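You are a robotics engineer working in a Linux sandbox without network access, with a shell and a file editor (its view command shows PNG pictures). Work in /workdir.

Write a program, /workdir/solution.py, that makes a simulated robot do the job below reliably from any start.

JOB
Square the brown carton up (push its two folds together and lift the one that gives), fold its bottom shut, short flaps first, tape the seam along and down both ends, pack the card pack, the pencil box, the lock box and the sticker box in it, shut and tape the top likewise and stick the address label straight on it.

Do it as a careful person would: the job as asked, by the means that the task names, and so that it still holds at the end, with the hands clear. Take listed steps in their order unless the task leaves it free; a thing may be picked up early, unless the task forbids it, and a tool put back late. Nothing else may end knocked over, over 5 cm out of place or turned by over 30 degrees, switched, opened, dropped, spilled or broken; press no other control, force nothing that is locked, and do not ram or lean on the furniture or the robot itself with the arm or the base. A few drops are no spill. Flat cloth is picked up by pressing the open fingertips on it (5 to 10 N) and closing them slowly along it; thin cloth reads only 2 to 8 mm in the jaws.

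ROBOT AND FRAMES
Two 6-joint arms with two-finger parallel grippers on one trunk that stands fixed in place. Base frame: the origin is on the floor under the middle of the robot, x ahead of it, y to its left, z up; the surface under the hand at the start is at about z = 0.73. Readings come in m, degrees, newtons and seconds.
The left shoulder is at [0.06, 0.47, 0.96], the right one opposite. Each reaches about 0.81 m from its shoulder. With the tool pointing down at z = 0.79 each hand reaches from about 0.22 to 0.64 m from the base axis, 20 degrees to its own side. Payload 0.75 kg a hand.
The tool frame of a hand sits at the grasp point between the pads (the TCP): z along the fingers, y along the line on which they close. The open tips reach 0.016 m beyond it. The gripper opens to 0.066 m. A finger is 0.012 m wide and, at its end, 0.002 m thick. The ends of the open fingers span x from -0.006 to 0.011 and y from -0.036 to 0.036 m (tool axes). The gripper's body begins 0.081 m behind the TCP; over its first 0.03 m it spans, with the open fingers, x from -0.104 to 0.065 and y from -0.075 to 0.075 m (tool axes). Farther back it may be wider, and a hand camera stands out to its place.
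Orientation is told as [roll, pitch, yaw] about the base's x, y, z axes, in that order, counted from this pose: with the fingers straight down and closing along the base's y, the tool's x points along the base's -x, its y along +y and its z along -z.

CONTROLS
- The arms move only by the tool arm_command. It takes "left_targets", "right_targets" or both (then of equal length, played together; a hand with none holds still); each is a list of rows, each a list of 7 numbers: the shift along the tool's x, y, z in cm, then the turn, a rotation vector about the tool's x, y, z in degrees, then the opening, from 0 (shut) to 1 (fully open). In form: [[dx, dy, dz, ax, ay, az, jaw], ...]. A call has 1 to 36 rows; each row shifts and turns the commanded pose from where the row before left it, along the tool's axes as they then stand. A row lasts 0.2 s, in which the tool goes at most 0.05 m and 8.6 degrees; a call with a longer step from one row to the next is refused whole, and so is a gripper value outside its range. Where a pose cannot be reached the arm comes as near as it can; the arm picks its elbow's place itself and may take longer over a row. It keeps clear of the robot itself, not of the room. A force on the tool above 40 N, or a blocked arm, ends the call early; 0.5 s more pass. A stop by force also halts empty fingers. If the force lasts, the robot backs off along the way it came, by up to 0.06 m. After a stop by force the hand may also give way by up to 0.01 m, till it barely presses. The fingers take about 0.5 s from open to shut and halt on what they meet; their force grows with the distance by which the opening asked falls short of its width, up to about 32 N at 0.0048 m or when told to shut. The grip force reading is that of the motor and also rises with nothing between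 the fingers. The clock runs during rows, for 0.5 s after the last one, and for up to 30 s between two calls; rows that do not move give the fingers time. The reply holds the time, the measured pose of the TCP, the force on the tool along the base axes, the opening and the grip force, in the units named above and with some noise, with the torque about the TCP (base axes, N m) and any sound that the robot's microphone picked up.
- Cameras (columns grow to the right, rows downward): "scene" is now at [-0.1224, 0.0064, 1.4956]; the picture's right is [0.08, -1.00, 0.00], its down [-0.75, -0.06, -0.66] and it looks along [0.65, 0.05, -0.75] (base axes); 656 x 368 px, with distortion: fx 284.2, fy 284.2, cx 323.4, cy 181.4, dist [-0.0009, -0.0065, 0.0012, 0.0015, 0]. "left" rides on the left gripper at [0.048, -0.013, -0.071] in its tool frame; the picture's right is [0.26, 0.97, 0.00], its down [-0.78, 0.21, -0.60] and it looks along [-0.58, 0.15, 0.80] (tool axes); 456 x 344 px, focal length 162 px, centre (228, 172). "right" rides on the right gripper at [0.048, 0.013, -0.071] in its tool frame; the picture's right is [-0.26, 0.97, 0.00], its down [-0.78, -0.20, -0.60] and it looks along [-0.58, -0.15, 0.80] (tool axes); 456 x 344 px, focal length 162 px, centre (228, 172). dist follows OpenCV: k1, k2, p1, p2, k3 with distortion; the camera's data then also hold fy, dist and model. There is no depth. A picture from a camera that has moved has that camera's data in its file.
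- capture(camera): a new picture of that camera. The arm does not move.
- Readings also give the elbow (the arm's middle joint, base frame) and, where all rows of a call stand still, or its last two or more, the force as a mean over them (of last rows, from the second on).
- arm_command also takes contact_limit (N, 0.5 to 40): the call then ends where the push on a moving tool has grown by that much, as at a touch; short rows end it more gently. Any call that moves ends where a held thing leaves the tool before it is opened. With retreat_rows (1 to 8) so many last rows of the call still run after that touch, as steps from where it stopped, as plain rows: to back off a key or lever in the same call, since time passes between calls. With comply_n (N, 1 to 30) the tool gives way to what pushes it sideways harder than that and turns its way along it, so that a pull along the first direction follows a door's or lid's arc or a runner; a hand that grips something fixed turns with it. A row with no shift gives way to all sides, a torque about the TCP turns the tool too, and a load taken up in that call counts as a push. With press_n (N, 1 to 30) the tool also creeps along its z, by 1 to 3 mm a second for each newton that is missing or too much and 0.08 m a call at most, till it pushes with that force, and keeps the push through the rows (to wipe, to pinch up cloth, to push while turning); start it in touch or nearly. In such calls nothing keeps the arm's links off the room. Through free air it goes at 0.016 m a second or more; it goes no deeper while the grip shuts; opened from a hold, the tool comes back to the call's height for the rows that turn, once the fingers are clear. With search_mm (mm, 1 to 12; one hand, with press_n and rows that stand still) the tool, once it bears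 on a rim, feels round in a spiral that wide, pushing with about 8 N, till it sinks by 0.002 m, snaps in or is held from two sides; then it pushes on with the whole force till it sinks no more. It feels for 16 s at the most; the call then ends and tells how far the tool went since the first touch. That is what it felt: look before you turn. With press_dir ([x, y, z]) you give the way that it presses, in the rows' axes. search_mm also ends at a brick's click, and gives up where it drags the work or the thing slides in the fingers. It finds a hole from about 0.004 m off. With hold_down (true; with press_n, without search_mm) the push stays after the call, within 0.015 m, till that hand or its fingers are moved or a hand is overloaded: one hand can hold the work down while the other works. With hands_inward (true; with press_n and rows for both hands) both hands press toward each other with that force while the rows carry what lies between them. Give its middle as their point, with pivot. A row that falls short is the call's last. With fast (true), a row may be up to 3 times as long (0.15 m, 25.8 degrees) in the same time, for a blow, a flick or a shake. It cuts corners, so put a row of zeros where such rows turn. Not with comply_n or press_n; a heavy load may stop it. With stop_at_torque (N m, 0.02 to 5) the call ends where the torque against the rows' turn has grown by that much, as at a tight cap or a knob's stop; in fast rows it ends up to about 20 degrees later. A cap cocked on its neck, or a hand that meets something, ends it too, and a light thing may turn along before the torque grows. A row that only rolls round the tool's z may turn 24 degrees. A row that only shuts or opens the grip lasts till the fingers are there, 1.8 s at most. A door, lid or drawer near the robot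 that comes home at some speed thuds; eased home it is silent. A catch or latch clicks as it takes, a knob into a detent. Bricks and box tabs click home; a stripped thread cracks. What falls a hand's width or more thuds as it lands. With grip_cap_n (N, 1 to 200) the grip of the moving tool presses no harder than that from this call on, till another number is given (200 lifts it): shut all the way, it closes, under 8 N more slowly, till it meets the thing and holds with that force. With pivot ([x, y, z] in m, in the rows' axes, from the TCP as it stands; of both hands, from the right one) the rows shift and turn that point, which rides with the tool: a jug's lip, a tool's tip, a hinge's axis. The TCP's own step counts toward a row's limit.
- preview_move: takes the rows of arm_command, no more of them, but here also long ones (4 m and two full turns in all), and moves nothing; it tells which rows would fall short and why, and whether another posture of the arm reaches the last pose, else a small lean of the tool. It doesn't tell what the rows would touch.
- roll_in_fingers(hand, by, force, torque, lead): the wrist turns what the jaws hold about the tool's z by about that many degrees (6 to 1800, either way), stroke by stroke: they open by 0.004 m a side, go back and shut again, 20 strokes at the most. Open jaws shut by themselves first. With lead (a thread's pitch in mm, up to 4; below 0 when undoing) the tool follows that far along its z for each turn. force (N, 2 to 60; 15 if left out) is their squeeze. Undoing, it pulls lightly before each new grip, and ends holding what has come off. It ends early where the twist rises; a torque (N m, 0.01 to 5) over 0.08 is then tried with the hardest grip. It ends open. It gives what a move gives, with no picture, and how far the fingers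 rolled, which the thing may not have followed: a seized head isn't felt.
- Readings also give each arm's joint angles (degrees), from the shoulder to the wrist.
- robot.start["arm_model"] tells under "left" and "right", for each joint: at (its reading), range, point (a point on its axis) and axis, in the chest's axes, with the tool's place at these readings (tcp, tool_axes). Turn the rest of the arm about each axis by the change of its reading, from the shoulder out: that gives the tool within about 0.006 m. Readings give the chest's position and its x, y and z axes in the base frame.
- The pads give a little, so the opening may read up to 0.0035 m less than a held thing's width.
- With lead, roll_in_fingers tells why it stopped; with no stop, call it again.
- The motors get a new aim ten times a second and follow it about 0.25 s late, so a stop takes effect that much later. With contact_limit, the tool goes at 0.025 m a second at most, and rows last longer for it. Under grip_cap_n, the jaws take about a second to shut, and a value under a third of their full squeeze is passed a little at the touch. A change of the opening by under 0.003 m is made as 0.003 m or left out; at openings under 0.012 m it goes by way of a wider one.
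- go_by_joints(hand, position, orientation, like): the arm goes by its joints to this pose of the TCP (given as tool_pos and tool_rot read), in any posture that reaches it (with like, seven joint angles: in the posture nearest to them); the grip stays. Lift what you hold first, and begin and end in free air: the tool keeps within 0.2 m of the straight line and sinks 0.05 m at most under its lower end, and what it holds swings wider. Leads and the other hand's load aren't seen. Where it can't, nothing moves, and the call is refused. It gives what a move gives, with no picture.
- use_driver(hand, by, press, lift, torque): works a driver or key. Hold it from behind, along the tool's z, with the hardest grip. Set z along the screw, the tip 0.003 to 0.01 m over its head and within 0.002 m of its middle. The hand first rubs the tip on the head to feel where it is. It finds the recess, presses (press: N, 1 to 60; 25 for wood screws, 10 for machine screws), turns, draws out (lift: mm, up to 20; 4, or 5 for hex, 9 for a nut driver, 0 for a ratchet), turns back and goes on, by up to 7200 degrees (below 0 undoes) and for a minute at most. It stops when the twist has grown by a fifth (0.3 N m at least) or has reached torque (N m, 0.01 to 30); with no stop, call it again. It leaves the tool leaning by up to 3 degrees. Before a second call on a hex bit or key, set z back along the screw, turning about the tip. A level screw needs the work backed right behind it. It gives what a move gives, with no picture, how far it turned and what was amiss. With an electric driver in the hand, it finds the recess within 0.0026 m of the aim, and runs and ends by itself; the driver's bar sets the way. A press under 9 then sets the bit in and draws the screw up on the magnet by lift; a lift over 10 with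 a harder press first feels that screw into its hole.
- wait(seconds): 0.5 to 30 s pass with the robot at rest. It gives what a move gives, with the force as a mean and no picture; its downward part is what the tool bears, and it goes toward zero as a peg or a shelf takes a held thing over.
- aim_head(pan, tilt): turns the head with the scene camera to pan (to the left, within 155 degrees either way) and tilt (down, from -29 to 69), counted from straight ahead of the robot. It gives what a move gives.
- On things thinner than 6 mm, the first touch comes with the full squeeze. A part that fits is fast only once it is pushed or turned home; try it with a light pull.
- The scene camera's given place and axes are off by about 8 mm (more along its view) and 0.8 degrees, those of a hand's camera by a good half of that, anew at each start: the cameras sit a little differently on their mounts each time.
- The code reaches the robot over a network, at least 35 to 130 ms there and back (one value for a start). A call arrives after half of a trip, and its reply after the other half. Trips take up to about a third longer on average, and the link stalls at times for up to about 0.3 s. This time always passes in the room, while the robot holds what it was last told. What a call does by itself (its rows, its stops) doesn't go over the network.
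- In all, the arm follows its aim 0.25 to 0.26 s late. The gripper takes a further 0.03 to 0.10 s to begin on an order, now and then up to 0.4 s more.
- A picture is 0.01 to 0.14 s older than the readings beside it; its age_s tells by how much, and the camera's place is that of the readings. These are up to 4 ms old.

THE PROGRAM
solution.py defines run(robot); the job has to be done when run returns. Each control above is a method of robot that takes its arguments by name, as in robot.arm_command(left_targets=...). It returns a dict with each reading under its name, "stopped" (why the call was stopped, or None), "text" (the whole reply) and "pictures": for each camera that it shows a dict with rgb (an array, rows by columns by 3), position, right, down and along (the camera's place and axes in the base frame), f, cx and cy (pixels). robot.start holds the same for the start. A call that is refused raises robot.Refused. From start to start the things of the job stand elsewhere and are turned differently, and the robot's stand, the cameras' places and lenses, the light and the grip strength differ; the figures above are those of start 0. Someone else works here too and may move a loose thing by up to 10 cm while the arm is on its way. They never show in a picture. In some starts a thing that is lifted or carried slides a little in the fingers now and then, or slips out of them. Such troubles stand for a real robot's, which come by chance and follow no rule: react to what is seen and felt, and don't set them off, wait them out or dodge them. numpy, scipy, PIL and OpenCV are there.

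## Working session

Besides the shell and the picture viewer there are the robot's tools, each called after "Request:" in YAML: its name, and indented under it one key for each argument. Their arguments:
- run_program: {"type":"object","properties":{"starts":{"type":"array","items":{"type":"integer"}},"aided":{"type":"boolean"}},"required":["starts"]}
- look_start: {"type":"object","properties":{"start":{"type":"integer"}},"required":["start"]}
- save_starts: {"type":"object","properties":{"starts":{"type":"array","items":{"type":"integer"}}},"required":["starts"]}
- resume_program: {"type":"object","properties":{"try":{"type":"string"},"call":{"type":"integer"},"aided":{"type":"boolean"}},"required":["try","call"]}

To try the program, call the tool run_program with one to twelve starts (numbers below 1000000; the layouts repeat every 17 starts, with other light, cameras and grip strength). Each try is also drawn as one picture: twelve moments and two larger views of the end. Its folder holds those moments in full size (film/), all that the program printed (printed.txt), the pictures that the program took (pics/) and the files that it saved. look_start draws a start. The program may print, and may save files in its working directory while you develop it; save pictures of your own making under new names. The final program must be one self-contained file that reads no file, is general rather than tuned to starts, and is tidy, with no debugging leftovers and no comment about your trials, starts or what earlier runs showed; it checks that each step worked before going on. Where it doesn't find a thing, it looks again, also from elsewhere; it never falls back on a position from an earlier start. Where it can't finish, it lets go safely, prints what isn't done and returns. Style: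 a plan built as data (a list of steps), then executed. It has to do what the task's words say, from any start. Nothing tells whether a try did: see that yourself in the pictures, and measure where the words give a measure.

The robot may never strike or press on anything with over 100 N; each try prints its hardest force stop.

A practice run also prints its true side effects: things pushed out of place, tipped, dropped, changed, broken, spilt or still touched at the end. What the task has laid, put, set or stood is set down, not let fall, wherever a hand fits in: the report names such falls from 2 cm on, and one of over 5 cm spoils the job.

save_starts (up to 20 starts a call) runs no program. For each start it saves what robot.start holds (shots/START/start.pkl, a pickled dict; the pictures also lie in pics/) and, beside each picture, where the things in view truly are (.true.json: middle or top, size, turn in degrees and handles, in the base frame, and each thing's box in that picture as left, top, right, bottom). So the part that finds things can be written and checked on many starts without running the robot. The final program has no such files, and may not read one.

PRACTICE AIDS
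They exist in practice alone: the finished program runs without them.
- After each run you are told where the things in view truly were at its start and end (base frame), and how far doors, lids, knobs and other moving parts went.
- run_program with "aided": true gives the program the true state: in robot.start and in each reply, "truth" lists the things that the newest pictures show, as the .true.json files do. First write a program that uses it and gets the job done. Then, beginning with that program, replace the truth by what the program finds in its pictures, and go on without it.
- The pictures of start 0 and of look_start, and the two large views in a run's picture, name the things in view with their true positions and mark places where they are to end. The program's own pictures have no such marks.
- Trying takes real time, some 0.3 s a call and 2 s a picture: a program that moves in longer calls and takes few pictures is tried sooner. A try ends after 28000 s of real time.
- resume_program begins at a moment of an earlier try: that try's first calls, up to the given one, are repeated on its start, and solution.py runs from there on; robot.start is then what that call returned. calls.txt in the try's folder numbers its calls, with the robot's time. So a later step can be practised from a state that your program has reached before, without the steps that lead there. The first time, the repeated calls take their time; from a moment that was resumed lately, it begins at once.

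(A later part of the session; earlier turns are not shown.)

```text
truly, at the end (base frame, m): card pack middle [0.612, 0.231, 0.742], turned 0.0 degrees; pencil box middle [0.416, 0.201, 0.739], turned 90.0 degrees; lock box middle [0.509, 0.263, 0.746], turned 0.0 degrees; sticker box middle [0.502, 0.18, 0.744], turned 69.0 degrees; address label middle [0.58, 0.06, 0.806], turned -90.0 degrees; red tape gun middle [0.249, -0.267, 1.017], turned -55.0 degrees; brown carton left bottom flap middle [0.239, -0.277, 0.893], turned to 89.2 degrees (shut 90.0, open 0.0); brown carton back bottom flap middle [0.314, -0.275, 0.916], turned to 69.8 degrees (shut 90.0, open 0.0); brown carton front bottom flap middle [0.269, -0.363, 0.932], turned to 32.0 degrees (shut 90.0, open 0.0); brown carton left wall middle [0.209, -0.259, 0.848], turned to 92.2 degrees (shut 90.0, open 0.0); brown carton back wall middle [0.336, -0.245, 0.859], turned to 87.8 degrees (shut 90.0, open 0.0); brown carton left top flap middle [0.215, -0.26, 0.768], turned to -0.1 degrees (shut 90.0, open 0.0); brown carton back top flap middle [0.344, -0.244, 0.775], turned to -2.6 degrees (shut 90.0, open 0.0)
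truly, parts that move: brown carton left wall turns from 90 (shut) to 0 (open) degrees: 2 at the start, 2 to 135 on the way, 92.2 at the end; brown carton left bottom flap turns from 90 (shut) to 0 (open) degrees: 0 at the start, -2.3 to 117.2 on the way, 89.2 at the end; brown carton front bottom flap turns from 90 (shut) to 0 (open) degrees: 0 at the start, -13 to 90.3 on the way, 32 at the end; brown carton back wall turns from 90 (shut) to 0 (open) degrees: 178 at the start, 45 to 178 on the way, 87.8 at the end; brown carton back bottom flap turns from 90 (shut) to 0 (open) degrees: 0 at the start, -13.4 to 90.3 on the way, 69.8 at the end; brown carton left top flap turns from 90 (shut) to 0 (open) degrees: 0 at the start, -0.1 to 0 on the way, -0.1 at the end; brown carton front top flap turns from 90 (shut) to 0 (open) degrees: 0 at the start, -0.2 to 7.8 on the way, -0.2 at the end; brown carton back top flap turns from 90 (shut) to 0 (open) degrees: 0 at the start, -7.9 to 6.9 on the way, -2.6 at the end
Trouble in the step 'check the bottom's strip': the strip has bare places (far end, seam, near end: [2, 8, 2])
Trouble in the step 'check the bottom's strip': the strip has bare places (far end, seam, near end: [0, 10, 2])
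Trouble in the step 'tape the bottom': the carton has given way under the roller
Trouble in the step 'tape the bottom': the right arm fell short of its aim
Trouble in the step 'tape the bottom': the right arm fell short of its aim
Trouble in the step 'tape the bottom': the right arm fell short of its aim
Trouble in the step 'tape the bottom': the right arm fell short of its aim
Not done: tape the bottom; put the gun back; check the bottom's strip; keep the room free; turn the carton over; spread its long flaps; pack the card pack; pack the pencil box; pack the lock box; pack the sticker box; fold the top's short flaps; fold the top's long flaps; take the tape gun again; tape the top; put the gun away; check the top's strip; take the label; stick the label on; rub the label down

start 91: the program ran to its end; ended at 288 s after 139 calls; force stops 0; side effects: none; picture: runs/134_start91/film.png
truly, at the start (base frame, m): card pack middle [0.413, 0.239, 0.742], turned 15.0 degrees; brown carton inside top [0.474, -0.18, 0.808], turned -103.0 degrees; pencil box middle [0.509, 0.035, 0.739], turned -113.0 degrees; lock box middle [0.508, 0.134, 0.746], turned 0.0 degrees; sticker box middle [0.314, 0.01, 0.744], turned -122.0 degrees; address label middle [0.601, 0.111, 0.806], turned -60.0 degrees; brown carton back bottom flap middle [0.397, -0.316, 0.741], turned to 0.0 degrees (shut 90.0, open 0.0); brown carton front bottom flap middle [0.431, -0.17, 0.732], turned to 0.0 degrees (shut 90.0, open 0.0); brown carton left bottom flap middle [0.442, -0.142, 0.738], turned to 0.0 degrees (shut 90.0, open 0.0); brown carton back wall middle [0.478, -0.335, 0.741], turned to 178.0 degrees (shut 90.0, open 0.0); brown carton left wall middle [0.52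, -0.16, 0.738], turned to 2.0 degrees (shut 90.0, open 0.0); brown carton back top flap middle [0.56, -0.355, 0.741], turned to 0.0 degrees (shut 90.0, open 0.0); brown carton left top flap middle [0.597, -0.179, 0.738], turned to 0.0 degrees (shut 90.0, open 0.0); brown carton front top flap middle [0.594, -0.209, 0.732], turned to 0.0 degrees (shut 90.0, open 0.0); label feeder middle [0.647, 0.138, 0.767], turned -60.0 degrees; carton leaflet middle [0.744, -0.262, 0.863], turned -97.0 degrees
truly, at the end (base frame, m): brown carton middle [0.443, -0.136, 0.732], turned -78.0 degrees; card pack middle [0.413, 0.239, 0.742], turned 15.0 degrees; pencil box middle [0.323, 0.171, 0.739], turned -90.0 degrees; lock box middle [0.508, 0.134, 0.746], turned 0.0 degrees; sticker box middle [0.521, 0.228, 0.744], turned 180.0 degrees; address label middle [0.601, 0.111, 0.806], turned -60.0 degrees; brown carton back bottom flap middle [0.375, -0.22, 0.869], turned to -0.3 degrees (shut 90.0, open 0.0); brown carton right bottom flap middle [0.394, -0.29, 0.799], turned to -0.0 degrees (shut 90.0, open 0.0); brown carton back wall middle [0.457, -0.203, 0.869], turned to 117.1 degrees (shut 90.0, open 0.0); brown carton right wall middle [0.472, -0.274, 0.8], turned to 62.9 degrees (shut 90.0, open 0.0); brown carton back top flap middle [0.539, -0.185, 0.869], turned to 0.1 degrees (shut 90.0, open 0.0); brown carton right top flap middle [0.55, -0.257, 0.799], turned to -0.0 degrees (shut 90.0, open 0.0); brown carton front bottom flap middle [0.361, -0.153, 0.732], turned to 0.3 degrees (shut 90.0, open 0.0); brown carton left bottom flap middle [0.35, -0.081, 0.801], turned to 0.0 degrees (shut 90.0, open 0.0); brown carton left wall middle [0.428, -0.065, 0.801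], turned to 62.9 degrees (shut 90.0, open 0.0); red tape gun middle [0.48, -0.61, 0.759], turned 11.0 degrees
truly, parts that move: brown carton back bottom flap turns from 90 (shut) to 0 (open) degrees: 0 at the start, -0.3 to 0 on the way, -0.3 at the end; brown carton front bottom flap turns from 90 (shut) to 0 (open) degrees: 0 at the start, 0 to 0.3 on the way, 0.3 at the end; brown carton left bottom flap turns from 90 (shut) to 0 (open) degrees: 0 at the start, 0 to 0 on the way, 0 at the end; brown carton back wall turns from 90 (shut) to 0 (open) degrees: 178 at the start, 45 to 178 on the way, 117.1 at the end; brown carton left wall turns from 90 (shut) to 0 (open) degrees: 2 at the start, 2 to 135 on the way, 62.9 at the end; brown carton back top flap turns from 90 (shut) to 0 (open) degrees: 0 at the start, 0 to 0.1 on the way, 0.1 at the end; brown carton left top flap turns from 90 (shut) to 0 (open) degrees: 0 at the start, 0 to 0 on the way, -0 at the end; brown carton front top flap turns from 90 (shut) to 0 (open) degrees: 0 at the start, 0 to 1.7 on the way, 1.1 at the end
Trouble in the step 'stand it bottom up': the right arm fell short of its aim
Trouble in the step 'stand it bottom up': the right arm fell short of its aim
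Trouble in the step 'stand it bottom up': the right arm cannot reach [ 0.34  -0.23   0.878] that way
Trouble in the step 'stand it bottom up': the right arm cannot reach [ 0.34  -0.23   0.877] that way
Trouble in the step 'stand it bottom up': the right arm cannot reach [ 0.34  -0.23   0.878] that way
Not done: stand it bottom up; fold the bottom's short flaps; fold the bottom's long flaps; take the tape gun; tape the bottom; put the gun back; check the bottom's strip; keep the room free; turn the carton over; spread its long flaps; pack the card pack; pack the pencil box; pack the lock box; pack the sticker box; fold the top's short flaps; fold the top's long flaps; take the tape gun again; tape the top; put the gun away; check the top's strip; take the label; stick the label on; rub the label down

start 92: the program ran to its end; ended at 1090 s after 605 calls; force stops 0; side effects: none; picture: runs/134_start92/film.png
truly, at the start (base frame, m): card pack middle [0.388, -0.025, 0.742], turned -67.0 degrees; brown carton inside top [0.397, -0.225, 0.808], turned -90.0 degrees; pencil box middle [0.51, -0.033, 0.739], turned 86.0 degrees; lock box middle [0.345, 0.16, 0.746], turned -77.0 degrees; sticker box middle [0.44, 0.176, 0.744], turned -127.0 degrees; address label middle [0.58, 0.01, 0.806], turned -90.0 degrees; brown carton left bottom flap middle [0.357, -0.195, 0.738], turned to 0.0 degrees (shut 90.0, open 0.0); brown carton front bottom flap middle [0.353, -0.225, 0.732], turned to 0.0 degrees (shut 90.0, open 0.0); brown carton left wall middle [0.437, -0.195, 0.738], turned to 2.0 degrees (shut 90.0, open 0.0); brown carton back bottom flap middle [0.353, -0.375, 0.741], turned to 0.0 degrees (shut 90.0, open 0.0); brown carton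 back wall middle [0.437, -0.375, 0.741], turned to 178.0 degrees (shut 90.0, open 0.0); brown carton left top flap middle [0.517, -0.195, 0.738], turned to 0.0 degrees (shut 90.0, open 0.0); brown carton front top flap middle [0.521, -0.225, 0.732], turned to 0.0 degrees (shut 90.0, open 0.0); brown carton back top flap middle [0.521, -0.375, 0.741], turned to 0.0 degrees (shut 90.0, open 0.0)
truly, at the end (base frame, m): brown carton middle [0.4, -0.039, 0.777], turned -34.0 degrees; address label middle [0.378, -0.077, 0.825], turned -125.0 degrees; brown carton back top flap middle [0.341, -0.138, 0.823], turned to 90.2 degrees (shut 90.0, open 0.0); brown carton right top flap middle [0.415, -0.144, 0.819], turned to 90.0 degrees (shut 90.0, open 0.0); brown carton back wall middle [0.319, -0.17, 0.777], turned to 92.6 degrees (shut 90.0, open 0.0); brown carton right wall middle [0.448, -0.165, 0.777], turned to 87.4 degrees (shut 90.0, open 0.0); brown carton front top flap middle [0.379, -0.071, 0.823], turned to 90.3 degrees (shut 90.0, open 0.0); brown carton left top flap middle [0.304, -0.064, 0.819], turned to 90.0 degrees (shut 90.0, open 0.0); red tape gun middle [0.46, -0.621, 0.759], turned 13.0 degrees; brown carton left wall middle [0.271, -0.044, 0.777], turned to 87.4 degrees (shut 90.0, open 0.0)
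truly, parts that move: brown carton left bottom flap turns from 90 (shut) to 0 (open) degrees: 0 at the start, -0.3 to 109.4 on the way, 89.7 at the end; brown carton front bottom flap turns from 90 (shut) to 0 (open) degrees: 0 at the start, -13 to 90.3 on the way, 90 at the end; brown carton left wall turns from 90 (shut) to 0 (open) degrees: 2 at the start, 2 to 135 on the way, 87.4 at the end; brown carton back bottom flap turns from 90 (shut) to 0 (open) degrees: 0 at the start, -13.1 to 90.3 on the way, 90 at the end; brown carton back wall turns from 90 (shut) to 0 (open) degrees: 178 at the start, 45 to 178 on the way, 92.6 at the end; brown carton left top flap turns from 90 (shut) to 0 (open) degrees: 0 at the start, -1.9 to 111.6 on the way, 90 at the end; brown carton front top flap turns from 90 (shut) to 0 (open) degrees: 0 at the start, -58.9 to 90.3 on the way, 90.3 at the end; brown carton back top flap turns from 90 (shut) to 0 (open) degrees: 0 at the start, -58 to 90.3 on the way, 90.2 at the end
Trouble in the step 'pack the pencil box': the pencil box lies where the hand cannot take it for packing
Trouble in the step 'pack the pencil box': there is no grip and no free place for the pencil box
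The job is done.

start 93: the program ran to its end; ended at 1006 s after 573 calls; force stops 0; side effects: none; picture: runs/134_start93/film.png
truly, at the start (base frame, m): brown carton middle [0.487, -0.125, 0.732], turned -90.0 degrees; card pack middle [0.426, 0.295, 0.742], turned -21.0 degrees; brown carton inside top [0.447, -0.125, 0.808], turned -90.0 degrees; pencil box middle [0.541, 0.098, 0.739], turned 105.0 degrees; lock box middle [0.379, 0.031, 0.746], turned -77.0 degrees; sticker box middle [0.402, 0.201, 0.744], turned -108.0 degrees; address label middle [0.63, 0.11, 0.806], turned -90.0 degrees; brown carton back bottom flap middle [0.403, -0.275, 0.741], turned to 0.0 degrees (shut 90.0, open 0.0); brown carton back wall middle [0.487, -0.275, 0.741], turned to 178.0 degrees (shut 90.0, open 0.0); brown carton front bottom flap middle [0.403, -0.125, 0.732], turned to 0.0 degrees (shut 90.0, open 0.0); brown carton back top flap middle [0.571, -0.275, 0.741], turned to 0.0 degrees (shut 90.0, open 0.0); brown carton left bottom flap middle [0.407, -0.095, 0.738], turned to 0.0 degrees (shut 90.0, open 0.0); brown carton left wall middle [0.487, -0.095, 0.738], turned to 2.0 degrees (shut 90.0, open 0.0); brown carton front top flap middle [0.571, -0.125, 0.732], turned to 0.0 degrees (shut 90.0, open 0.0); brown carton left top flap middle [0.567, -0.095, 0.738], turned to 0.0 degrees (shut 90.0, open 0.0); label feeder middle [0.683, 0.11, 0.767], turned -90.0 degrees
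truly, at the end (base frame, m): brown carton middle [0.436, -0.024, 0.777], turned -36.0 degrees; address label middle [0.417, -0.057, 0.826], turned -129.0 degrees; brown carton back top flap middle [0.373, -0.121, 0.823], turned to 89.8 degrees (shut 90.0, open 0.0); brown carton back wall middle [0.351, -0.152, 0.777], turned to 92.6 degrees (shut 90.0, open 0.0); brown carton right top flap middle [0.448, -0.129, 0.819], turned to 90.0 degrees (shut 90.0, open 0.0); brown carton right wall middle [0.48, -0.151, 0.777], turned to 87.4 degrees (shut 90.0, open 0.0); red tape gun middle [0.507, -0.524, 0.759], turned 11.0 degrees; brown carton front top flap middle [0.414, -0.055, 0.823], turned to 90.3 degrees (shut 90.0, open 0.0); brown carton left top flap middle [0.339, -0.046, 0.819], turned to 90.0 degrees (shut 90.0, open 0.0); brown carton left wall middle [0.307, -0.025, 0.777], turned to 87.4 degrees (shut 90.0, open 0.0)
truly, parts that move: brown carton back bottom flap turns from 90 (shut) to 0 (open) degrees: 0 at the start, -13.3 to 90.3 on the way, 90 at the end; brown carton back wall turns from 90 (shut) to 0 (open) degrees: 178 at the start, 45 to 178 on the way, 92.6 at the end; brown carton front bottom flap turns from 90 (shut) to 0 (open) degrees: 0 at the start, -12.8 to 90.3 on the way, 90 at the end; brown carton back top flap turns from 90 (shut) to 0 (open) degrees: 0 at the start, -56.7 to 90.3 on the way, 89.8 at the end; brown carton left bottom flap turns from 90 (shut) to 0 (open) degrees: 0 at the start, -2.6 to 108.3 on the way, 89.7 at the end; brown carton left wall turns from 90 (shut) to 0 (open) degrees: 2 at the start, 2 to 135 on the way, 87.4 at the end; brown carton front top flap turns from 90 (shut) to 0 (open) degrees: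 0 at the start, -62.5 to 90.4 on the way, 90.3 at the end; brown carton left top flap turns from 90 (shut) to 0 (open) degrees: 0 at the start, -2.1 to 106.2 on the way, 90 at the end
Trouble in the step 'check the bottom's strip': the strip has bare places (far end, seam, near end: [1, 0, 0])
Trouble in the step 'fold the top's long flaps': the long flaps are not shut
The job is done.

start 94: the program ran to its end; ended at 892 s after 491 calls; force stops 0; side effects: none; picture: runs/134_start94/film.png
truly, at the start (base frame, m): brown carton middle [0.41, -0.137, 0.732], turned -111.0 degrees; card pack middle [0.446, 0.098, 0.742], turned 72.0 degrees; brown carton inside top [0.373, -0.123, 0.808], turned -111.0 degrees; pencil box middle [0.336, 0.124, 0.739], turned 105.0 degrees; lock box middle [0.49, 0.228, 0.746], turned 178.0 degrees; sticker box middle [0.289, 0.297, 0.744], turned -57.0 degrees; address label middle [0.526, 0.091, 0.806], turned -101.0 degrees; brown carton left bottom flap middle [0.346, -0.081, 0.738], turned to 0.0 degrees (shut 90.0, open 0.0); brown carton front bottom flap middle [0.332, -0.107, 0.732], turned to 0.0 degrees (shut 90.0, open 0.0); brown carton left wall middle [0.421, -0.109, 0.738], turned to 2.0 degrees (shut 90.0, open 0.0); brown carton back bottom flap middle [0.279, -0.247, 0.741], turned to 0.0 degrees (shut 90.0, open 0.0); brown carton back wall middle [0.357, -0.277, 0.741], turned to 178.0 degrees (shut 90.0, open 0.0); brown carton left top flap middle [0.496, -0.137, 0.738], turned to 0.0 degrees (shut 90.0, open 0.0); brown carton front top flap middle [0.489, -0.167, 0.732], turned to 0.0 degrees (shut 90.0, open 0.0); label feeder middle [0.578, 0.081, 0.767], turned -101.0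 degrees; brown carton back top flap middle [0.436, -0.307, 0.741], turned to 0.0 degrees (shut 90.0, open 0.0)
truly, at the end (base frame, m): brown carton middle [0.402, -0.029, 0.777], turned -34.0 degrees; address label middle [0.377, -0.062, 0.825], turned -129.0 degrees; brown carton back top flap middle [0.342, -0.127, 0.823], turned to 90.2 degrees (shut 90.0, open 0.0); brown carton right top flap middle [0.417, -0.134, 0.819], turned to 90.0 degrees (shut 90.0, open 0.0); brown carton back wall middle [0.321, -0.159, 0.777], turned to 92.6 degrees (shut 90.0, open 0.0); brown carton right wall middle [0.45, -0.154, 0.777], turned to 87.4 degrees (shut 90.0, open 0.0); red tape gun middle [0.404, -0.575, 0.759], turned 23.0 degrees; brown carton front top flap middle [0.381, -0.06, 0.823], turned to 90.3 degrees (shut 90.0, open 0.0); brown carton left top flap middle [0.306, -0.054, 0.819], turned to 90.0 degrees (shut 90.0, open 0.0); brown carton left wall middle [0.273, -0.033, 0.777], turned to 87.4 degrees (shut 90.0, open 0.0); carton leaflet middle [0.726, -0.28, 0.863], turned -91.0 degrees; label feeder middle [0.578, 0.081, 0.767], turned -101.0 degrees
truly, parts that move: brown carton left bottom flap turns from 90 (shut) to 0 (open) degrees: 0 at the start, -1.7 to 109.9 on the way, 89.7 at the end; brown carton front bottom flap turns from 90 (shut) to 0 (open) degrees: 0 at the start, -12 to 90.3 on the way, 90 at the end; brown carton left wall turns from 90 (shut) to 0 (open) degrees: 2 at the start, 2 to 135 on the way, 87.4 at the end; brown carton back bottom flap turns from 90 (shut) to 0 (open) degrees: 0 at the start, -12.7 to 90.3 on the way, 90 at the end; brown carton back wall turns from 90 (shut) to 0 (open) degrees: 178 at the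 start, 45 to 178 on the way, 92.6 at the end; brown carton left top flap turns from 90 (shut) to 0 (open) degrees: 0 at the start, -0.5 to 110.6 on the way, 90 at the end; brown carton front top flap turns from 90 (shut) to 0 (open) degrees: 0 at the start, -61.9 to 90.4 on the way, 90.3 at the end; brown carton back top flap turns from 90 (shut) to 0 (open) degrees: 0 at the start, -58.3 to 90.3 on the way, 90.2 at the end
The job is done.

start 95: the program ran to its end; ended at 875 s after 476 calls; force stops 0; side effects: none; picture: runs/134_start95/film.png
truly, at the start (base frame, m): card pack middle [0.396, 0.122, 0.742], turned 142.0 degrees; brown carton inside top [0.278, -0.132, 0.808], turned -70.0 degrees; pencil box middle [0.384, 0.336, 0.739], turned -3.0 degrees; lock box middle [0.345, 0.268, 0.746], turned 172.0 degrees; sticker box middle [0.587, 0.022, 0.744], turned 108.0 degrees; address label middle [0.533, 0.145, 0.806], turned -81.0 degrees; label feeder middle [0.585, 0.154, 0.767], turned -81.0 degrees; brown carton left wall middle [0.304, -0.09, 0.738], turned to 2.0 degrees (shut 90.0, open 0.0); brown carton left bottom flap middle [0.229, -0.118, 0.738], turned to 0.0 degrees (shut 90.0, open 0.0); brown carton front bottom flap middle [0.236, -0.147, 0.732], turned to 0.0 degrees (shut 90.0, open 0.0); brown carton left top flap middle [0.379, -0.063, 0.738], turned to 0.0 degrees (shut 90.0, open 0.0); brown carton front top flap middle [0.393, -0.09, 0.732], turned to 0.0 degrees (shut 90.0, open 0.0); brown carton back wall middle [0.366, -0.259, 0.741], turned to 178.0 degrees (shut 90.0, open 0.0); brown carton back bottom flap middle [0.288, -0.288, 0.741], turned to 0.0 degrees (shut 90.0, open 0.0); brown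 carton back top flap middle [0.445, -0.23, 0.741], turned to 0.0 degrees (shut 90.0, open 0.0)
truly, at the end (base frame, m): brown carton middle [0.408, -0.033, 0.777], turned -40.0 degrees; address label middle [0.384, -0.065, 0.825], turned -129.0 degrees; brown carton back top flap middle [0.339, -0.126, 0.823], turned to 90.3 degrees (shut 90.0, open 0.0); brown carton right top flap middle [0.413, -0.139, 0.819], turned to 90.0 degrees (shut 90.0, open 0.0); red tape gun middle [0.425, -0.505, 0.759], turned 3.0 degrees; brown carton back wall middle [0.315, -0.155, 0.777], turned to 92.6 degrees (shut 90.0, open 0.0); brown carton right wall middle [0.444, -0.163, 0.777], turned to 87.4 degrees (shut 90.0, open 0.0); brown carton front top flap middle [0.384, -0.062, 0.823], turned to 90.3 degrees (shut 90.0, open 0.0); brown carton left top flap middle [0.31, -0.049, 0.819], turned to 90.0 degrees (shut 90.0, open 0.0); label feeder middle [0.585, 0.154, 0.767], turned -81.0 degrees; brown carton left wall middle [0.28, -0.026, 0.777], turned to 87.4 degrees (shut 90.0, open 0.0); carton leaflet middle [0.748, -0.261, 0.863], turned -95.0 degrees
truly, parts that move: brown carton left wall turns from 90 (shut) to 0 (open) degrees: 2 at the start, 2 to 135 on the way, 87.4 at the end; brown carton left bottom flap turns from 90 (shut) to 0 (open) degrees: 0 at the start, -3.5 to 110.6 on the way, 89.7 at the end; brown carton front bottom flap turns from 90 (shut) to 0 (open) degrees: 0 at the start, -13 to 90.3 on the way, 90 at the end; brown carton left top flap turns from 90 (shut) to 0 (open) degrees: 0 at the start, -0.6 to 112.1 on the way, 90 at the end; brown carton front top flap turns from 90 (shut) to 0 (open) degrees: 0 at the start, -57.1 to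 90.3 on the way, 90.3 at the end; brown carton back wall turns from 90 (shut) to 0 (open) degrees: 178 at the start, 45 to 178 on the way, 92.6 at the end; brown carton back bottom flap turns from 90 (shut) to 0 (open) degrees: 0 at the start, -11.8 to 90.3 on the way, 90 at the end; brown carton back top flap turns from 90 (shut) to 0 (open) degrees: 0 at the start, -56.3 to 90.3 on the way, 90.3 at the end
The job is done.

start 96: the program ran to its end; ended at 835 s after 468 calls; force stops 0; side effects: none; picture: runs/134_start96/film.png
truly, at the start (base frame, m): brown carton middle [0.326, -0.064, 0.732], turned -88.0 degrees; card pack middle [0.43, 0.313, 0.742], turned 121.0 degrees; brown carton inside top [0.286, -0.066, 0.808], turned -88.0 degrees; pencil box middle [0.443, 0.17, 0.739], turned 156.0 degrees; lock box middle [0.32, 0.303, 0.746], turned -75.0 degrees; sticker box middle [0.286, 0.12, 0.744], turned -159.0 degrees; address label middle [0.551, 0.196, 0.806], turned -93.0 degrees; brown carton left wall middle [0.325, -0.034, 0.738], turned to 2.0 degrees (shut 90.0, open 0.0); brown carton left top flap middle [0.404, -0.031, 0.738], turned to 0.0 degrees (shut 90.0, open 0.0); brown carton front top flap middle [0.41, -0.061, 0.732], turned to 0.0 degrees (shut 90.0, open 0.0); brown carton left bottom flap middle [0.245, -0.037, 0.738], turned to 0.0 degrees (shut 90.0, open 0.0); brown carton front bottom flap middle [0.242, -0.068, 0.732], turned to 0.0 degrees (shut 90.0, open 0.0); brown carton back wall middle [0.331, -0.214, 0.741], turned to 178.0 degrees (shut 90.0, open 0.0); brown carton back top flap middle [0.415, -0.211, 0.741], turned to 0.0 degrees (shut 90.0, open 0.0); brown carton back bottom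 flap middle [0.248, -0.217, 0.741], turned to 0.0 degrees (shut 90.0, open 0.0); label feeder middle [0.604, 0.193, 0.767], turned -93.0 degrees
truly, at the end (base frame, m): brown carton middle [0.414, -0.02, 0.777], turned -44.0 degrees; address label middle [0.385, -0.054, 0.825], turned -135.0 degrees; red tape gun middle [0.443, -0.385, 0.759], turned 10.0 degrees; brown carton right top flap middle [0.412, -0.127, 0.819], turned to 90.0 degrees (shut 90.0, open 0.0); brown carton back top flap middle [0.339, -0.108, 0.823], turned to 90.3 degrees (shut 90.0, open 0.0); brown carton back wall middle [0.312, -0.136, 0.777], turned to 92.6 degrees (shut 90.0, open 0.0); brown carton right wall middle [0.44, -0.152, 0.777], turned to 87.4 degrees (shut 90.0, open 0.0); brown carton front top flap middle [0.387, -0.048, 0.823], turned to 90.3 degrees (shut 90.0, open 0.0); brown carton left top flap middle [0.315, -0.03, 0.819], turned to 90.0 degrees (shut 90.0, open 0.0); label feeder middle [0.604, 0.193, 0.767], turned -93.0 degrees; brown carton left wall middle [0.286, -0.005, 0.777], turned to 87.4 degrees (shut 90.0, open 0.0)
truly, parts that move: brown carton left wall turns from 90 (shut) to 0 (open) degrees: 2 at the start, 2 to 135 on the way, 87.4 at the end; brown carton left top flap turns from 90 (shut) to 0 (open) degrees: 0 at the start, -4.2 to 108.6 on the way, 90 at the end; brown carton front top flap turns from 90 (shut) to 0 (open) degrees: 0 at the start, -59.7 to 90.3 on the way, 90.3 at the end; brown carton left bottom flap turns from 90 (shut) to 0 (open) degrees: 0 at the start, -1.7 to 108.6 on the way, 89.7 at the end; brown carton front bottom flap turns from 90 (shut) to 0 (open) degrees: 0 at the start, -12.9 to 90.3 on the way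, 90 at the end; brown carton back wall turns from 90 (shut) to 0 (open) degrees: 178 at the start, 45 to 178 on the way, 92.6 at the end; brown carton back top flap turns from 90 (shut) to 0 (open) degrees: 0 at the start, -57.5 to 90.3 on the way, 90.3 at the end; brown carton back bottom flap turns from 90 (shut) to 0 (open) degrees: 0 at the start, -11.2 to 90.3 on the way, 90 at the end
The job is done.
```

```bash
cd /workdir; ls runs/134_start91 runs/134_start91/pics | head -30; sed -n 1,400p runs/134_start91/calls.txt | cut -c1-220 | sed -n 85,139p
```

```text
runs/134_start91:
calls.txt
film
film.png
pics
printed.txt
solution.py

runs/134_start91/pics:
000_left.json
000_left.png
000_right.json
000_right.png
000_scene.json
000_scene.png
006_scene.json
006_scene.png
008_left.json
008_left.png
010_right.json
010_right.png
012_left.json
012_left.png
013_right.json
013_right.png
017_left.json
017_left.png
018_right.json
018_right.png
022_left.json
85 156.4 s arm_command
86 158.8 s arm_command
87 160.1 s arm_command
88 165.1 s arm_command
89 167.7 s arm_command
90 169.5 s arm_command
91 172.2 s arm_command
92 174.9 s arm_command
93 177.0 s arm_command
94 178.2 s arm_command
95 182.0 s arm_command
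96 182.1 s capture
97 182.3 s capture
98 182.4 s capture
99 187.4 s arm_command
100 187.6 s capture
101 189.7 s arm_command
102 190.9 s arm_command
103 192.6 s arm_command
104 197.4 s arm_command
105 198.3 s go_by_joints
106 198.4 s capture
107 198.6 s capture
108 198.7 s capture
109 211.7 s arm_command
110 211.8 s capture
111 214.2 s arm_command
112 215.4 s arm_command
113 217.1 s arm_command
114 222.0 s arm_command
115 222.8 s go_by_joints
116 222.9 s capture
117 223.1 s capture
118 223.2 s capture
119 236.5 s arm_command
120 236.6 s capture
121 237.9 s arm_command
122 239.8 s arm_command
123 244.7 s arm_command
124 244.8 s capture
125 244.9 s capture
126 245.1 s capture
127 258.3 s arm_command
128 258.5 s capture
129 259.8 s arm_command
130 261.5 s arm_command
131 266.2 s arm_command
132 266.3 s capture
133 266.5 s capture
134 266.6 s capture
135 280.2 s arm_command
136 280.3 s capture
137 281.6 s arm_command
138 283.3 s arm_command
139 287.9 s arm_command
```

```bash
cd /workdir && cat src/72_erect.py src/50_hands.py
```

```text
# ---------------------------------------------------------------- opening the carton and standing it up

FOLD_GAP = 0.012
LIFT = ((0.05, 0.97, 0.13, -10), (0.12, 1.01, 0.45, -14), (0.3, 1.045, 0.8, -7), (0.75, 1.02, 1.0, 0), (1, 0.985, 1.03, 0))


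def choose_spots(job):
    """Where the flat carton is squeezed, where it opens, where it is shut and taped, and where it is packed."""
    flat = job.spots["flat"]
    job.choose("opening", np.arange(0.39, 0.47, 0.02), np.arange(-0.24, -0.07, 0.02), (-10, 0, 10), lambda spot: 0.01 * spot[1])
    job.choose("working", np.arange(0.37, 0.44, 0.01), np.arange(-0.13, -0.04, 0.015), (45, 50, 55, 60))
    job.choose("packing", np.arange(0.34, 0.43, 0.01), np.arange(-0.04, 0.05, 0.01), (-31, -24, -17))
    job.choose("popping", flat[0] + np.arange(-7, 5) * 0.015, flat[1] + np.arange(-5, 9) * 0.015, (flat[2], -20, 0),
               lambda spot: 0.03 * np.linalg.norm((spot - flat)[:2]) + 0.008 * (spot[2] != flat[2]))


def slide_flat(job):
    """Draws the flat carton under the fingertips to where both hands can get at its folds."""
    hands = job.hands
    if job.carton:
        if find([hands.view(name) for name in ("scene", *SIDE)], "flat", job.carton.spot) is None:
            return
        job.carton = None
        del hands.room["carton"]
    least = lambda spot: min(value for name, value in job.room_at(SKETCHES["popping"], spot).items() if name not in ITEMS)
    for _ in range(5):
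        flat, goal = job.look_for("flat", *SIDE), job.chosen["popping"]
        if least(flat) > min(0.008, least(goal) - 0.004):
            job.chosen["popping"] = flat
            return
        turning = abs(goal[2] - flat[2]) > 6
        way = [mix(on_table(flat), on_table(goal if turning else [*goal[:2], flat[2]]), share) for share in np.linspace(0, 1, 7)]
        push = lambda grip, k: 3 * unit((way[-1] @ grip - way[0] @ grip)[:3, 3]) * (k > 0) - 8 * Z
        aims = lambda hand, grip: [pressing(hand, place @ grip, push(grip, k)) for k, place in enumerate(way)]
        grips = {}
        for hand in SIDE if turning else ["right"]:
            ys = {"left": (0.06, 0.02), "right": (-0.17, -0.2) if turning else (-0.09, -0.13, -0.17)}[hand]
            options = [tip([x, y, 0.011], Rz(turn) @ DOWN) for y in ys for x in (0, -0.08, 0.08) for turn in END[hand] * np.arange(0, -181, -45)]
            room = lambda grip: hands.clearance(hand, [raised(way[0] @ grip, 0.035), *(raised(aim, 0.03) for aim in aims(hand, grip))], 1, ["flat"])
            grips[hand] = max(options, key=lambda grip: min(0.03, room(grip)))
        hands.travel({hand: raised(way[0] @ grip, 0.035) for hand, grip in grips.items()}, {hand: 1 for hand in grips})
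        hands.move({hand: aims(hand, grip) for hand, grip in grips.items()}, step=0.01, turn=3, jolts=1)
        hands.move({hand: raised(way[-1] @ grip, 0.05) for hand, grip in grips.items()}, step=0.02)
        job.note("flat", spot_of(way[-1]))
        hands.rest()
    raise Trouble("the flat carton would not slide into reach")


def squeezing(flat, angle, roll, leans, force):
    """The aims for a squeeze. The left arm is wound up by 14 N at most; beyond that the right one pushes it back.

    Until the carton gives, the left fingertips stay down on the table, whatever the force.
    """
    (left, left_push), (right, right_push) = opening(flat, angle, roll, leans, force).values()
    aim = pressing("left", left, left_push * min(1, 14 / max(force, 1)), TIP_CORNER)
    give = (aim - pressing("left", left, left_push, TIP_CORNER))[:3, 3] @ flat[:3, 1] * flat[:3, 1]
    lift = max(0, app(aim - left, TIP_CORNER)[2]) * (angle <= 35)
    return {"left": raised(aim, -lift), "right": pressing("right", shifted(right, give), right_push, TIP_CORNER)}


def square_up(job):
    """Pushes the folds together, lifts the right one, and bends the creases on past square so that they stay open."""
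    hands, end = job.hands, on_table(job.chosen["opening"])
    spot, gape = (job.carton.spot, job.carton.skew + 90) if job.carton else (job.spots["flat"], 0)
    if gape > 50:
        return
    flat, levels = on_table(spot) @ T(-FOLD_GAP * Y), {hand: 0.0 for hand in SIDE}
    posture = lambda angle, force: np.array([angle, 0, *FOLD_LEANS.values(), force])
    folds = opening(on_table(spot), gape, 0, FOLD_LEANS.values(), 0)
    beside = lambda z: {hand: shifted(pose, flat[:3, :3] @ [0, END[hand] * FOLD_GAP, z]) for hand, (pose, _) in folds.items()}
    span = lambda: np.linalg.norm(np.subtract(*(app(hands.at(hand), TIP_CORNER) for hand in SIDE)))

    def squeeze(start, stage, count):
        stages = [start + (stage - start) * share for share in shares(count)]
        places = [mix(flat, end, np.interp(angle, (35, 70), (0, 1)) if start[0] < 70 else 1) for angle, *_ in stages]
        aims = [squeezing(place, angle, roll, leans, force) for place, (angle, roll, *leans, force) in zip(places, stages)]
        hands.move({hand: [raised(aim[hand], levels[hand]) for aim in aims] for hand in SIDE}, step=0.008, turn=4, jolts=1)
        return stage

    def feel_table():
        for z in np.arange(0.003, -0.008, -0.002):
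            hands.move({"left": beside(-0.005)["left"], "right": beside(z)["right"]}, step=0.004, jolts=1)
            levels.update({hand: hands.tips(hand)[2] - app(pose, 0.016 * Z)[2] - 0.0005 for hand, pose in beside(0).items()})
            if levels["right"] > z + 0.0015:
                break
        if max(levels.values()) > 0.007:
            raise Trouble("a finger has come down on the carton")

    def close_in():
        """Just over the table, the left hand pushes the carton up against the right one."""
        hands.move({hand: raised(pose, levels[hand] + 0.001 * (hand == "left")) for hand, pose in beside(0).items()})
        aim = shifted(squeezing(flat, gape, 0, FOLD_LEANS.values(), 8)["left"], -0.004 * flat[:3, 1])
        hands.move({"left": raised(aim, app(hands.aim["left"] - aim, TIP_CORNER)[2])}, step=0.008, turn=4, jolts=1)
        return posture(gape, 8)

    def pop(stage):
        stage = squeeze(stage, posture(5, 12), 3)
        shut = span()
        for push in (posture(16, 17), np.r_[OPENING[0, :4], 18], np.r_[OPENING[0, :4], 22]):
            stage = squeeze(stage, push, 4)
            if span() < 0.325:
                raise Trouble("the fingers have slipped off the folds")
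            if span() < shut - 0.007 and stage[0] > 30:
                return stage
        squeeze(stage, posture(3, 3), 6)
        raise Trouble("the carton would not give")

    hands.travel(beside(0.04), {hand: 0.7 for hand in SIDE})
    if not gape and spot_fit([hands.view("scene")], "flat", spot, (0.003, 0.003, 1)).score < 0.45:
        raise Trouble("the carton is not where it was")
    job.note("flat", None)
    job.note_carton(Carton(spot, gape - 88, OPEN, ON_FLAPS, True))
    job.maybe = [job.carton._replace(skew=skew) for skew in (-75, -60, -45, -25)]
    hands.move(beside(0.008), step=0.012)
    hands.settle(*SIDE)
    if not gape:
        feel_table()
    stage = close_in() if gape else pop(close_in())
    for next_stage in OPENING[int(gape > 35):]:
        stage = squeeze(stage, next_stage, 1 + int(abs(next_stage[0] - stage[0]) / 6))
    resting = opening(end, 62, 0, (50, 0), 0)
    hands.move({"left": [shifted(resting["left"][0], end[:3, :3] @ [0, 0.015, 0.004])], "right": resting["right"][0]}, step=0.01)
    hands.move({"left": raised(hands.aim["left"], 0.05), "right": shifted(resting["right"][0], [0, -0.03, 0.04])}, step=0.02)
    job.note_carton(spot=job.chosen["opening"], skew=LYING_SKEW)
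    hands.rest()
    if not job.see_carton(*SIDE, skew=8) or job.carton.skew < -40:
        raise Trouble("the carton has not stayed open")


def stand_up(job):
    """Lifts the open carton by its upper bottom flap, which swings it upright, and stands it on its top flaps."""
    hands, tube = job.hands, job.carton
    if not tube.lying:
        return
    standing = Carton(spot_of(on_table(job.chosen["working"]) @ STANDING), LYING_SKEW, OPEN, ON_FLAPS)
    job.maybe = [tube, standing]
    pinch = place_of(tube) @ roof_pinch(tube.skew)
    before = shifted(raised(pinch, -0.024), on_table(tube.spot)[:3, :3] @ [-0.03, 0, 0])
    hands.travel({"right": raised(before, 0.06)}, {"right": 1})
    job.confirm_carton()
    hands.move({"right": [before, raised(pinch, -0.024)]}, step=0.012)
    hands.play({"right": [raised(pinch, z) for z in (-0.02, -0.016, -0.01, -0.005, 0, 0)]}, {"right": 0}, grip_cap_n=200)
    if not 0.001 < hands.gap("right") < 0.008:
        raise Trouble("the carton's flap is not between the fingers")
    end = place_of(standing) @ roof_pinch(LYING_SKEW, 0)
    way = [T([*mix(pinch, end, along)[:2, 3], height], Rz(aside) @ mix(pinch, end, turned)[:3, :3]) for along, height, turned, aside in LIFT]
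    hands.move({"right": way}, step=0.015, turn=5)
    hands.move({"right": pressing("right", end, -3 * Z)}, step=0.005)
    hands.grip({"right": 0.6})
    hands.move({"right": backed(end, 0.06)}, step=0.02)
    job.note_carton(standing)
    hands.rest("right")
    if not job.see_carton(*SIDE, shift=0.015, skew=10):
        raise Trouble("the carton does not stand upright")
    job.maybe = []


# ---------------------------------------------------------------- moving the hands

REST = {"left": np.array([15.0, -15, 120, 10, 65, 0]), "right": np.array([15.0, -15, 120, 10, 65, 0])}
Load = namedtuple("Load", "weight middle points")
NO_LOAD = Load(0.0, np.zeros(3), np.zeros((0, 3)))


def rows_between(a, b, step, turn):
    return max(1, int(np.ceil(max(apart(a, b) / (step, turn)) - 1e-6)))


def joint_line(hand, *stations):
    """Poses along straight lines in joint space."""
    poses = []
    for a, b in zip(stations, stations[1:]):
        count = 1 + int(max(np.abs(b - a).max() / 9, *apart(pose_at(hand, a), pose_at(hand, b)) / (0.036, 7.2)))
        poses += [pose_at(hand, a + (b - a) * share) for share in shares(count)]
    return poses


def winding_way(first, last, free):
    """Grows a tree of free postures from each end till the two meet; gives the corners of the way, or None."""
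    random, trees = np.random.default_rng(0), [{tuple(first): None}, {tuple(last): None}]
    line = lambda a, b: map(tuple, np.linspace(a, b, 2 + int(np.abs(np.subtract(a, b)).max() / 4))[1:])

    def grow(tree, toward):
        node = min(tree, key=lambda node: np.linalg.norm(np.subtract(node, toward)))
        for step in itertools.takewhile(free, line(node, toward)):
            tree.setdefault(step, node)
            node = step
        return node

    def branch(tree, node):
        return [] if node is None else [node, *branch(tree, tree[node])]

    for k in range(400):
        tree, opposite = trees[k % 2], trees[1 - k % 2]
        meeting = grow(tree, first + (last - first) * random.uniform(-0.1, 1.1) + random.normal(size=6) * 28)
        if grow(opposite, meeting) == meeting:
            way, corners = branch(trees[0], meeting)[::-1] + branch(trees[1], meeting)[1:], [0]
            while corners[-1] < len(way) - 1:
                at = corners[-1]
                corners.append(next(to for to in range(len(way) - 1, at, -1) if to == at + 1 or all(map(free, line(way[at], way[to])))))
            return [np.array(way[at]) for at in corners]


class Hands:
    """Moves the arms. Poses here are true ones: the joints' offsets and friction are allowed for."""

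    def __init__(self, robot):
        self.robot, self.reading, self.heard = robot, robot.start, ""
        self.offsets = {hand: np.zeros(6) for hand in SIDE}
        self.mount = {hand: inv(self.read(hand)) @ camera_place(robot.start["pictures"][hand]) for hand in SIDE}
        self.camera_error = {camera: np.zeros(6) for camera in ("scene", *SIDE)}
        self.sent = {hand: self.read(hand) for hand in SIDE}
        self.aim = dict(self.sent)
        self.jaw = {hand: min(1.0, self.gap(hand) / WIDE_OPEN) for hand in SIDE}
        self.heading = {hand: np.zeros(6) for hand in SIDE}
        self.trim = {hand: np.zeros(6) for hand in SIDE}
        self.load = {hand: NO_LOAD for hand in SIDE}
        self.room, self.adrift = {}, set(SIDE)

    # readings

    def read(self, hand):
        turn = Rotation.from_euler("xyz", self.reading[hand + "_tool_rot"], degrees=True).as_matrix()
        return T(self.reading[hand + "_tool_pos"], turn @ DOWN)

    def true(self, hand, read_pose, offsets=None):
        joints, load = joints_for(hand, read_pose)[0], self.load[hand]
        flex = JOINT_FLEX * joint_torques(hand, joints, -load.weight * Z, load.middle)
        return pose_at(hand, joints + flex + (self.offsets[hand] if offsets is None else offsets))

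    def at(self, hand):
        return self.true(hand, self.read(hand))

    def tips(self, hand):
        return app(self.at(hand), 0.016 * Z)

    def gap(self, hand):
        return self.reading[hand + "_finger_gap"]

    def force(self, hand):
        return np.array(self.reading[hand + "_ft_force"])

    def moment(self, hand):
        return np.array(self.reading[hand + "_moment"])

    def call(self, control, **arguments):
        reply = getattr(self.robot, control)(**arguments)
        if "left_tool_pos" in reply:
            self.reading = reply
        self.heard += " " + str(reply.get("heard", ""))
        return reply

    # pictures

    def camera(self, name, told, error=None, offsets=None):
        """Where a camera truly is when it is told to be there."""
        error = self.camera_error[name] if error is None else error
        if name == "scene":
            return nudged(told, error)
        return self.true(name, told @ inv(self.mount[name]), offsets) @ nudged(self.mount[name], error)

    def view(self, name):
        picture = self.call("capture", camera=name)["pictures"][name]
        view = View(picture, self.camera(name, camera_place(picture)))
        view.name, view.told = name, camera_place(picture)
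        return view

    # moves

    def anchor(self, hand):
        """Makes sure that the robot's commanded pose is the one on record; for a hand in free air."""
        angles = Rotation.from_matrix(self.sent[hand][:3, :3] @ DOWN).as_euler("xyz", degrees=True)
        with suppress(self.robot.Refused):
            self.call("go_by_joints", hand=hand, position=self.sent[hand][:3, 3].tolist(), orientation=angles.tolist(),
                      like=self.reading[hand + "_joint angles"])
            self.adrift.discard(hand)

    def halted(self, hand):
        """After a stop the robot commands what keeps the hand where it is."""
        self.aim[hand], self.heading[hand], self.trim[hand] = self.at(hand), np.zeros(6), np.zeros(6)
        self.sent[hand] = self.orders(hand, [self.aim[hand]])[0]
        self.adrift.add(hand)

    def orders(self, hand, poses):
        """The poses to command so that the hand truly follows these."""
        before, heading, load, out = joints_for(hand, self.aim[hand])[0], self.heading[hand], self.load[hand], []
        for pose in poses:
            joints, spare = joints_for(hand, pose)
            if spare < -6 or np.abs(joints - before).max() > 200:
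                raise Trouble(f"the {hand} arm cannot reach {pose[:3, 3].round(3)} that way")
            heading = np.clip(heading + (joints - before) / 0.3, -1, 1)
            bearing = (JOINT_GIVE + JOINT_FLEX) * joint_torques(hand, joints, load.weight * Z, load.middle)
            bearing += JOINT_SAG * joint_torques(hand, joints, Z, -0.1 * Z)
            extra = JOINT_LAG * heading + bearing + self.trim[hand] - self.offsets[hand]
            out.append(pose_at(hand, joints + extra))
            before = joints
        self.heading[hand] = heading
        return out

    def play(self, paths, jaws=None, jolts=0, **options):
        """Runs one pose a row for each hand; a jaw is one value or one a row. False if more force stops came than the jolts allowed."""
        count = max(map(len, paths.values()))
        padded = lambda values: list(values) + [values[-1]] * (count - len(values))
        jaws = {hand: padded(np.atleast_1d((jaws or {}).get(hand, self.jaw[hand]))) for hand in paths}
        orders = {hand: self.orders(hand, padded(poses)) for hand, poses in paths.items()}
        done = 0
        while done < count:
            rows, last, source = {hand: [] for hand in paths}, dict(self.sent), []
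            for k in range(done, count):
                parts = max(rows_between(last[hand], orders[hand][k], 0.049, 8.5) for hand in paths)
                if source and len(source) + parts > 36:
                    break
                for hand in paths:
                    start = last[hand]
                    for share in shares(parts):
                        pose = mix(start, orders[hand][k], share)
                        change, last[hand] = inv(last[hand]) @ pose, pose
                        rows[hand].append([*map(float, change[:3, 3] * 100), *map(float, rotv(change[:3, :3])), float(jaws[hand][k])])
                source += [k] * parts
            reply = self.call("arm_command", **{hand + "_targets": rows[hand] for hand in paths}, **options)
            self.sent, done = last, source[-1] + 1
            self.jaw.update({hand: jaws[hand][done - 1] for hand in paths})
            short = [key.split()[0] for key in reply if "out of reach" in key]
            for hand in paths if reply["stopped"] else short:
                self.halted(hand)
            if short:
                raise Trouble(f"the {short[0]} arm fell short of its aim")
            jolts -= bool(reply["stopped"]) and "held thing left" not in reply["stopped"]
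            if jolts < 0:
                return False
            for hand in paths:
                if reply["stopped"] and hand in reply["stopped"].split(":")[0] and self.load[hand].weight:
                    self.load[hand] = NO_LOAD
                    raise Slipped(f"what the {hand} hand carried has slipped out of its fingers")
            if reply["stopped"]:
                done = source[int(reply["stopped"].split("row ")[1].split()[0].strip(":")) - 1]
        self.aim.update({hand: poses[-1] for hand, poses in paths.items()})
        return True

    def move(self, ways, jaws=None, step=0.035, turn=7.0, hold=0, **options):
        """Straight lines through the poses; the hands keep in step from pose to pose."""
        ways = {hand: [way] if isinstance(way, np.ndarray) else list(way) for hand, way in ways.items()}
        paths = {hand: [self.aim[hand]] for hand in ways}
        for k in range(max(map(len, ways.values()))):
            goals = {hand: way[min(k, len(way) - 1)] for hand, way in ways.items()}
            count = max(rows_between(paths[hand][-1], goal, step, turn) for hand, goal in goals.items())
            for hand, goal in goals.items():
                start = paths[hand][-1]
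                paths[hand] += [mix(start, goal, share) for share in shares(count)]
        if not self.play({hand: path[1:] + path[-1:] * hold for hand, path in paths.items()}, jaws, **options):
            raise Trouble("a move was stopped by a force")

    def grip(self, jaws, force=200):
        rows = 3 if force > 30 else 6
        self.play({hand: [self.aim[hand]] * rows for hand in jaws}, jaws, grip_cap_n=force)

    def settle(self, *hands, within=0.002):
        """Takes out what the hands still miss their aim by; for hands in free air."""
        for doubt in (0.5, 0.0):
            off = [hand for hand in hands if np.linalg.norm(self.tips(hand) - app(self.aim[hand], 0.016 * Z)) > within]
            for hand in off:
                miss = joints_for(hand, self.aim[hand])[0] - joints_for(hand, self.at(hand))[0]
                reversal = (np.sign(miss) - self.heading[hand]) * (np.abs(miss) > 0.15)
                self.heading[hand] = self.heading[hand] + reversal
                self.trim[hand] = np.clip(self.trim[hand] + miss * (np.abs(miss) > 0.15) - doubt * reversal * JOINT_LAG, -3, 3)
            if off:
                self.play({hand: [self.aim[hand]] for hand in off})

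    # free ways

    def points(self, hand, pose, jaw=None):
        return np.vstack([hand_points(pose, self.jaw[hand] if jaw is None else jaw), app(pose, self.load[hand].points)])

    def spare(self, hand, pose):
        """How many degrees the joints keep from their ends."""
        joints, spare = joints_for(hand, pose)
        return min(spare + 4, joints_for(hand, pose_at(hand, joints - self.offsets[hand]))[1])

    def hovering(self, hand, pose, by):
        """The pose raised by this much, leaning toward the shoulder as far as the arm needs to reach it."""
        point = app(pose, 0.016 * Z) + by * Z
        axis = unit(np.cross(Z, shoulder(hand) - point))
        poses = [tip(point, rotm(axis * lean) @ pose[:3, :3]) for lean in range(0, 31, 3)]
        return max(poses, key=lambda pose: min(self.spare(hand, pose), 8))

    def clearance(self, hand, poses, jaw=None, ignore=(), other=None):
        """The least room along the poses: from the table, the robot, the things on the table and the other hand."""
        own = np.vstack([self.points(hand, pose, jaw) for pose in poses])
        joints = [joints_for(hand, pose)[0] for pose in poses]
        arm = np.vstack([forearm_points(hand, angles) for angles in joints])
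        room = [min(self.spare(hand, pose) for pose in poses) * 0.006, 0.001 * (85 - np.abs(np.diff(joints, axis=0)).max(initial=0)),
                own[:, 2].min() - TABLE + 0.012, off_the_robot(own) + 0.012]
        for name, boxes in self.room.items():
            for box in boxes if name not in ignore else ():
                room += [box_distance(own, *box).min(), box_distance(arm, *box).min() - 0.03]
        if other is not None:
            theirs = self.points(OTHER[hand], other)
            their_arm = forearm_points(OTHER[hand], joints_for(OTHER[hand], other)[0])
            room += [cdist(own, theirs).min() - 0.025, cdist(own, their_arm).min() - 0.04, cdist(arm, theirs).min() - 0.04]
        return min(room)

    def route(self, hand, goal, jaw, ignore=(), other=None):
        """The shortest of many ways to the goal that keeps clear of everything known."""
        start = self.aim[hand]
        other = self.aim[OTHER[hand]] if other is None else other
        room = lambda poses: self.clearance(hand, poses, jaw, ignore, other)
        ends = [(end, room([end]) - 0.002) for end in (start, goal)]
        slack = lambda pose: room([pose]) - min(0.022, *(there + 0.3 * apart(pose, end)[0] for end, there in ends))
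        first, last = joints_for(hand, start)[0], joints_for(hand, goal)[0]
        random = np.random.default_rng(0)
        near = lambda pose, back, up: joints_for(hand, raised(backed(pose, back), up))[0]
        exits = [(0, 0), (0, 0.05), (0.04, 0.02), (0, 0.1), (0.06, 0.08), (0, 0.17)]
        middles = [[], [REST[hand]], [(first + last) / 2 - [12, 12, 0, 0, 0, 0]]]
        middles += [[(first + last) / 2 + random.normal(size=6) * [18, 18, 18, 25, 20, 25]] for _ in range(8)]
        ways = [[first, *([near(start, *a)] if any(a) else []), *middle, *([near(goal, *b)] if any(b) else []), last]
                for a in exits for b in exits for middle in middles]
        ways.sort(key=lambda way: np.abs(np.diff(way, axis=0) * [2, 2, 1.5, 1, 1, 1]).max(1).sum())
        best = (-np.inf, None)
        for way in ways:
            poses, least = joint_line(hand, *way), 0.0
            for pose in poses[::-1]:
                least = min(least, slack(pose))
                if least < best[0]:
                    break
            if least >= 0:
                return poses
            if least > best[0]:
                best = (least, poses)
        if best[0] < -0.004:
            within = lambda joints: (np.abs(joints - JOINT_RANGE.mean(1)) < np.ptp(JOINT_RANGE, axis=1) / 2).all()
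            way = winding_way(first, last, lambda joints: within(joints) and slack(pose_at(hand, joints)) > -0.003)
            if way:
                return joint_line(hand, *way)
        if best[0] < -0.012:
            raise Trouble(f"no free way for the {hand} hand to {goal[:3, 3].round(3)}")
        return best[1]

    def travel(self, goals, jaws=None, ignore=()):
        """Takes the hands through free air to their goals, together where their ways keep apart."""
        jaws = jaws or {}
        wide = {hand: max(self.jaw[hand], jaws.get(hand, 0)) for hand in goals}
        for hand in goals:
            self.trim[hand] = np.zeros(6)
        batches = [{hand: None} for hand in goals]
        if len(goals) == 2:
            paths = {hand: self.route(hand, goal, wide[hand], ignore, goals[OTHER[hand]]) for hand, goal in goals.items()}
            pairs = [[path[min(k, len(path) - 1)] for path in paths.values()] for k in range(max(map(len, paths.values())))]
            if all(cdist(*map(self.points, paths, pair)).min() > 0.05 for pair in pairs):
                batches = [paths]
        for batch in batches:
            paths = {hand: path or self.route(hand, goals[hand], wide[hand], ignore) for hand, path in batch.items()}
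            if not self.play(paths, jaws):
                raise Trouble("a hand met something on its way")
        for hand in self.adrift & set(goals):
            self.anchor(hand)

    def look_at(self, hand, point, normal):
        """Takes a hand's camera to where it has the squarest view of a point on a face."""
        sights = []
        for yaw, pitch, far, column in itertools.product(range(-160, 180, 20), (-30, -15, 0, 15, 30), (0.2, 0.26), (-0.7, -0.35, 0, 0.35, 0.7)):
            turn = Rz(yaw) @ Ry(-pitch) @ DOWN @ self.mount[hand][:3, :3]
            ray = turn @ unit([column, -0.45, 1])
            sights.append((ray @ normal + 0.1 * abs(column), T(point - far * ray, turn) @ inv(self.mount[hand])))
        for slant, pose in sorted(sights, key=lambda sight: sight[0]):
            if slant < -0.25 and self.spare(hand, pose) > 8 and self.clearance(hand, [pose], other=self.aim[OTHER[hand]]) > 0.03:
                with suppress(Trouble):
                    return self.travel({hand: pose}, {hand: 0})

    def rest(self, *hands):
        goals = {hand: pose_at(hand, REST[hand]) for hand in hands or SIDE}
        self.travel({hand: goal for hand, goal in goals.items() if not np.allclose(self.aim[hand], goal)})
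```

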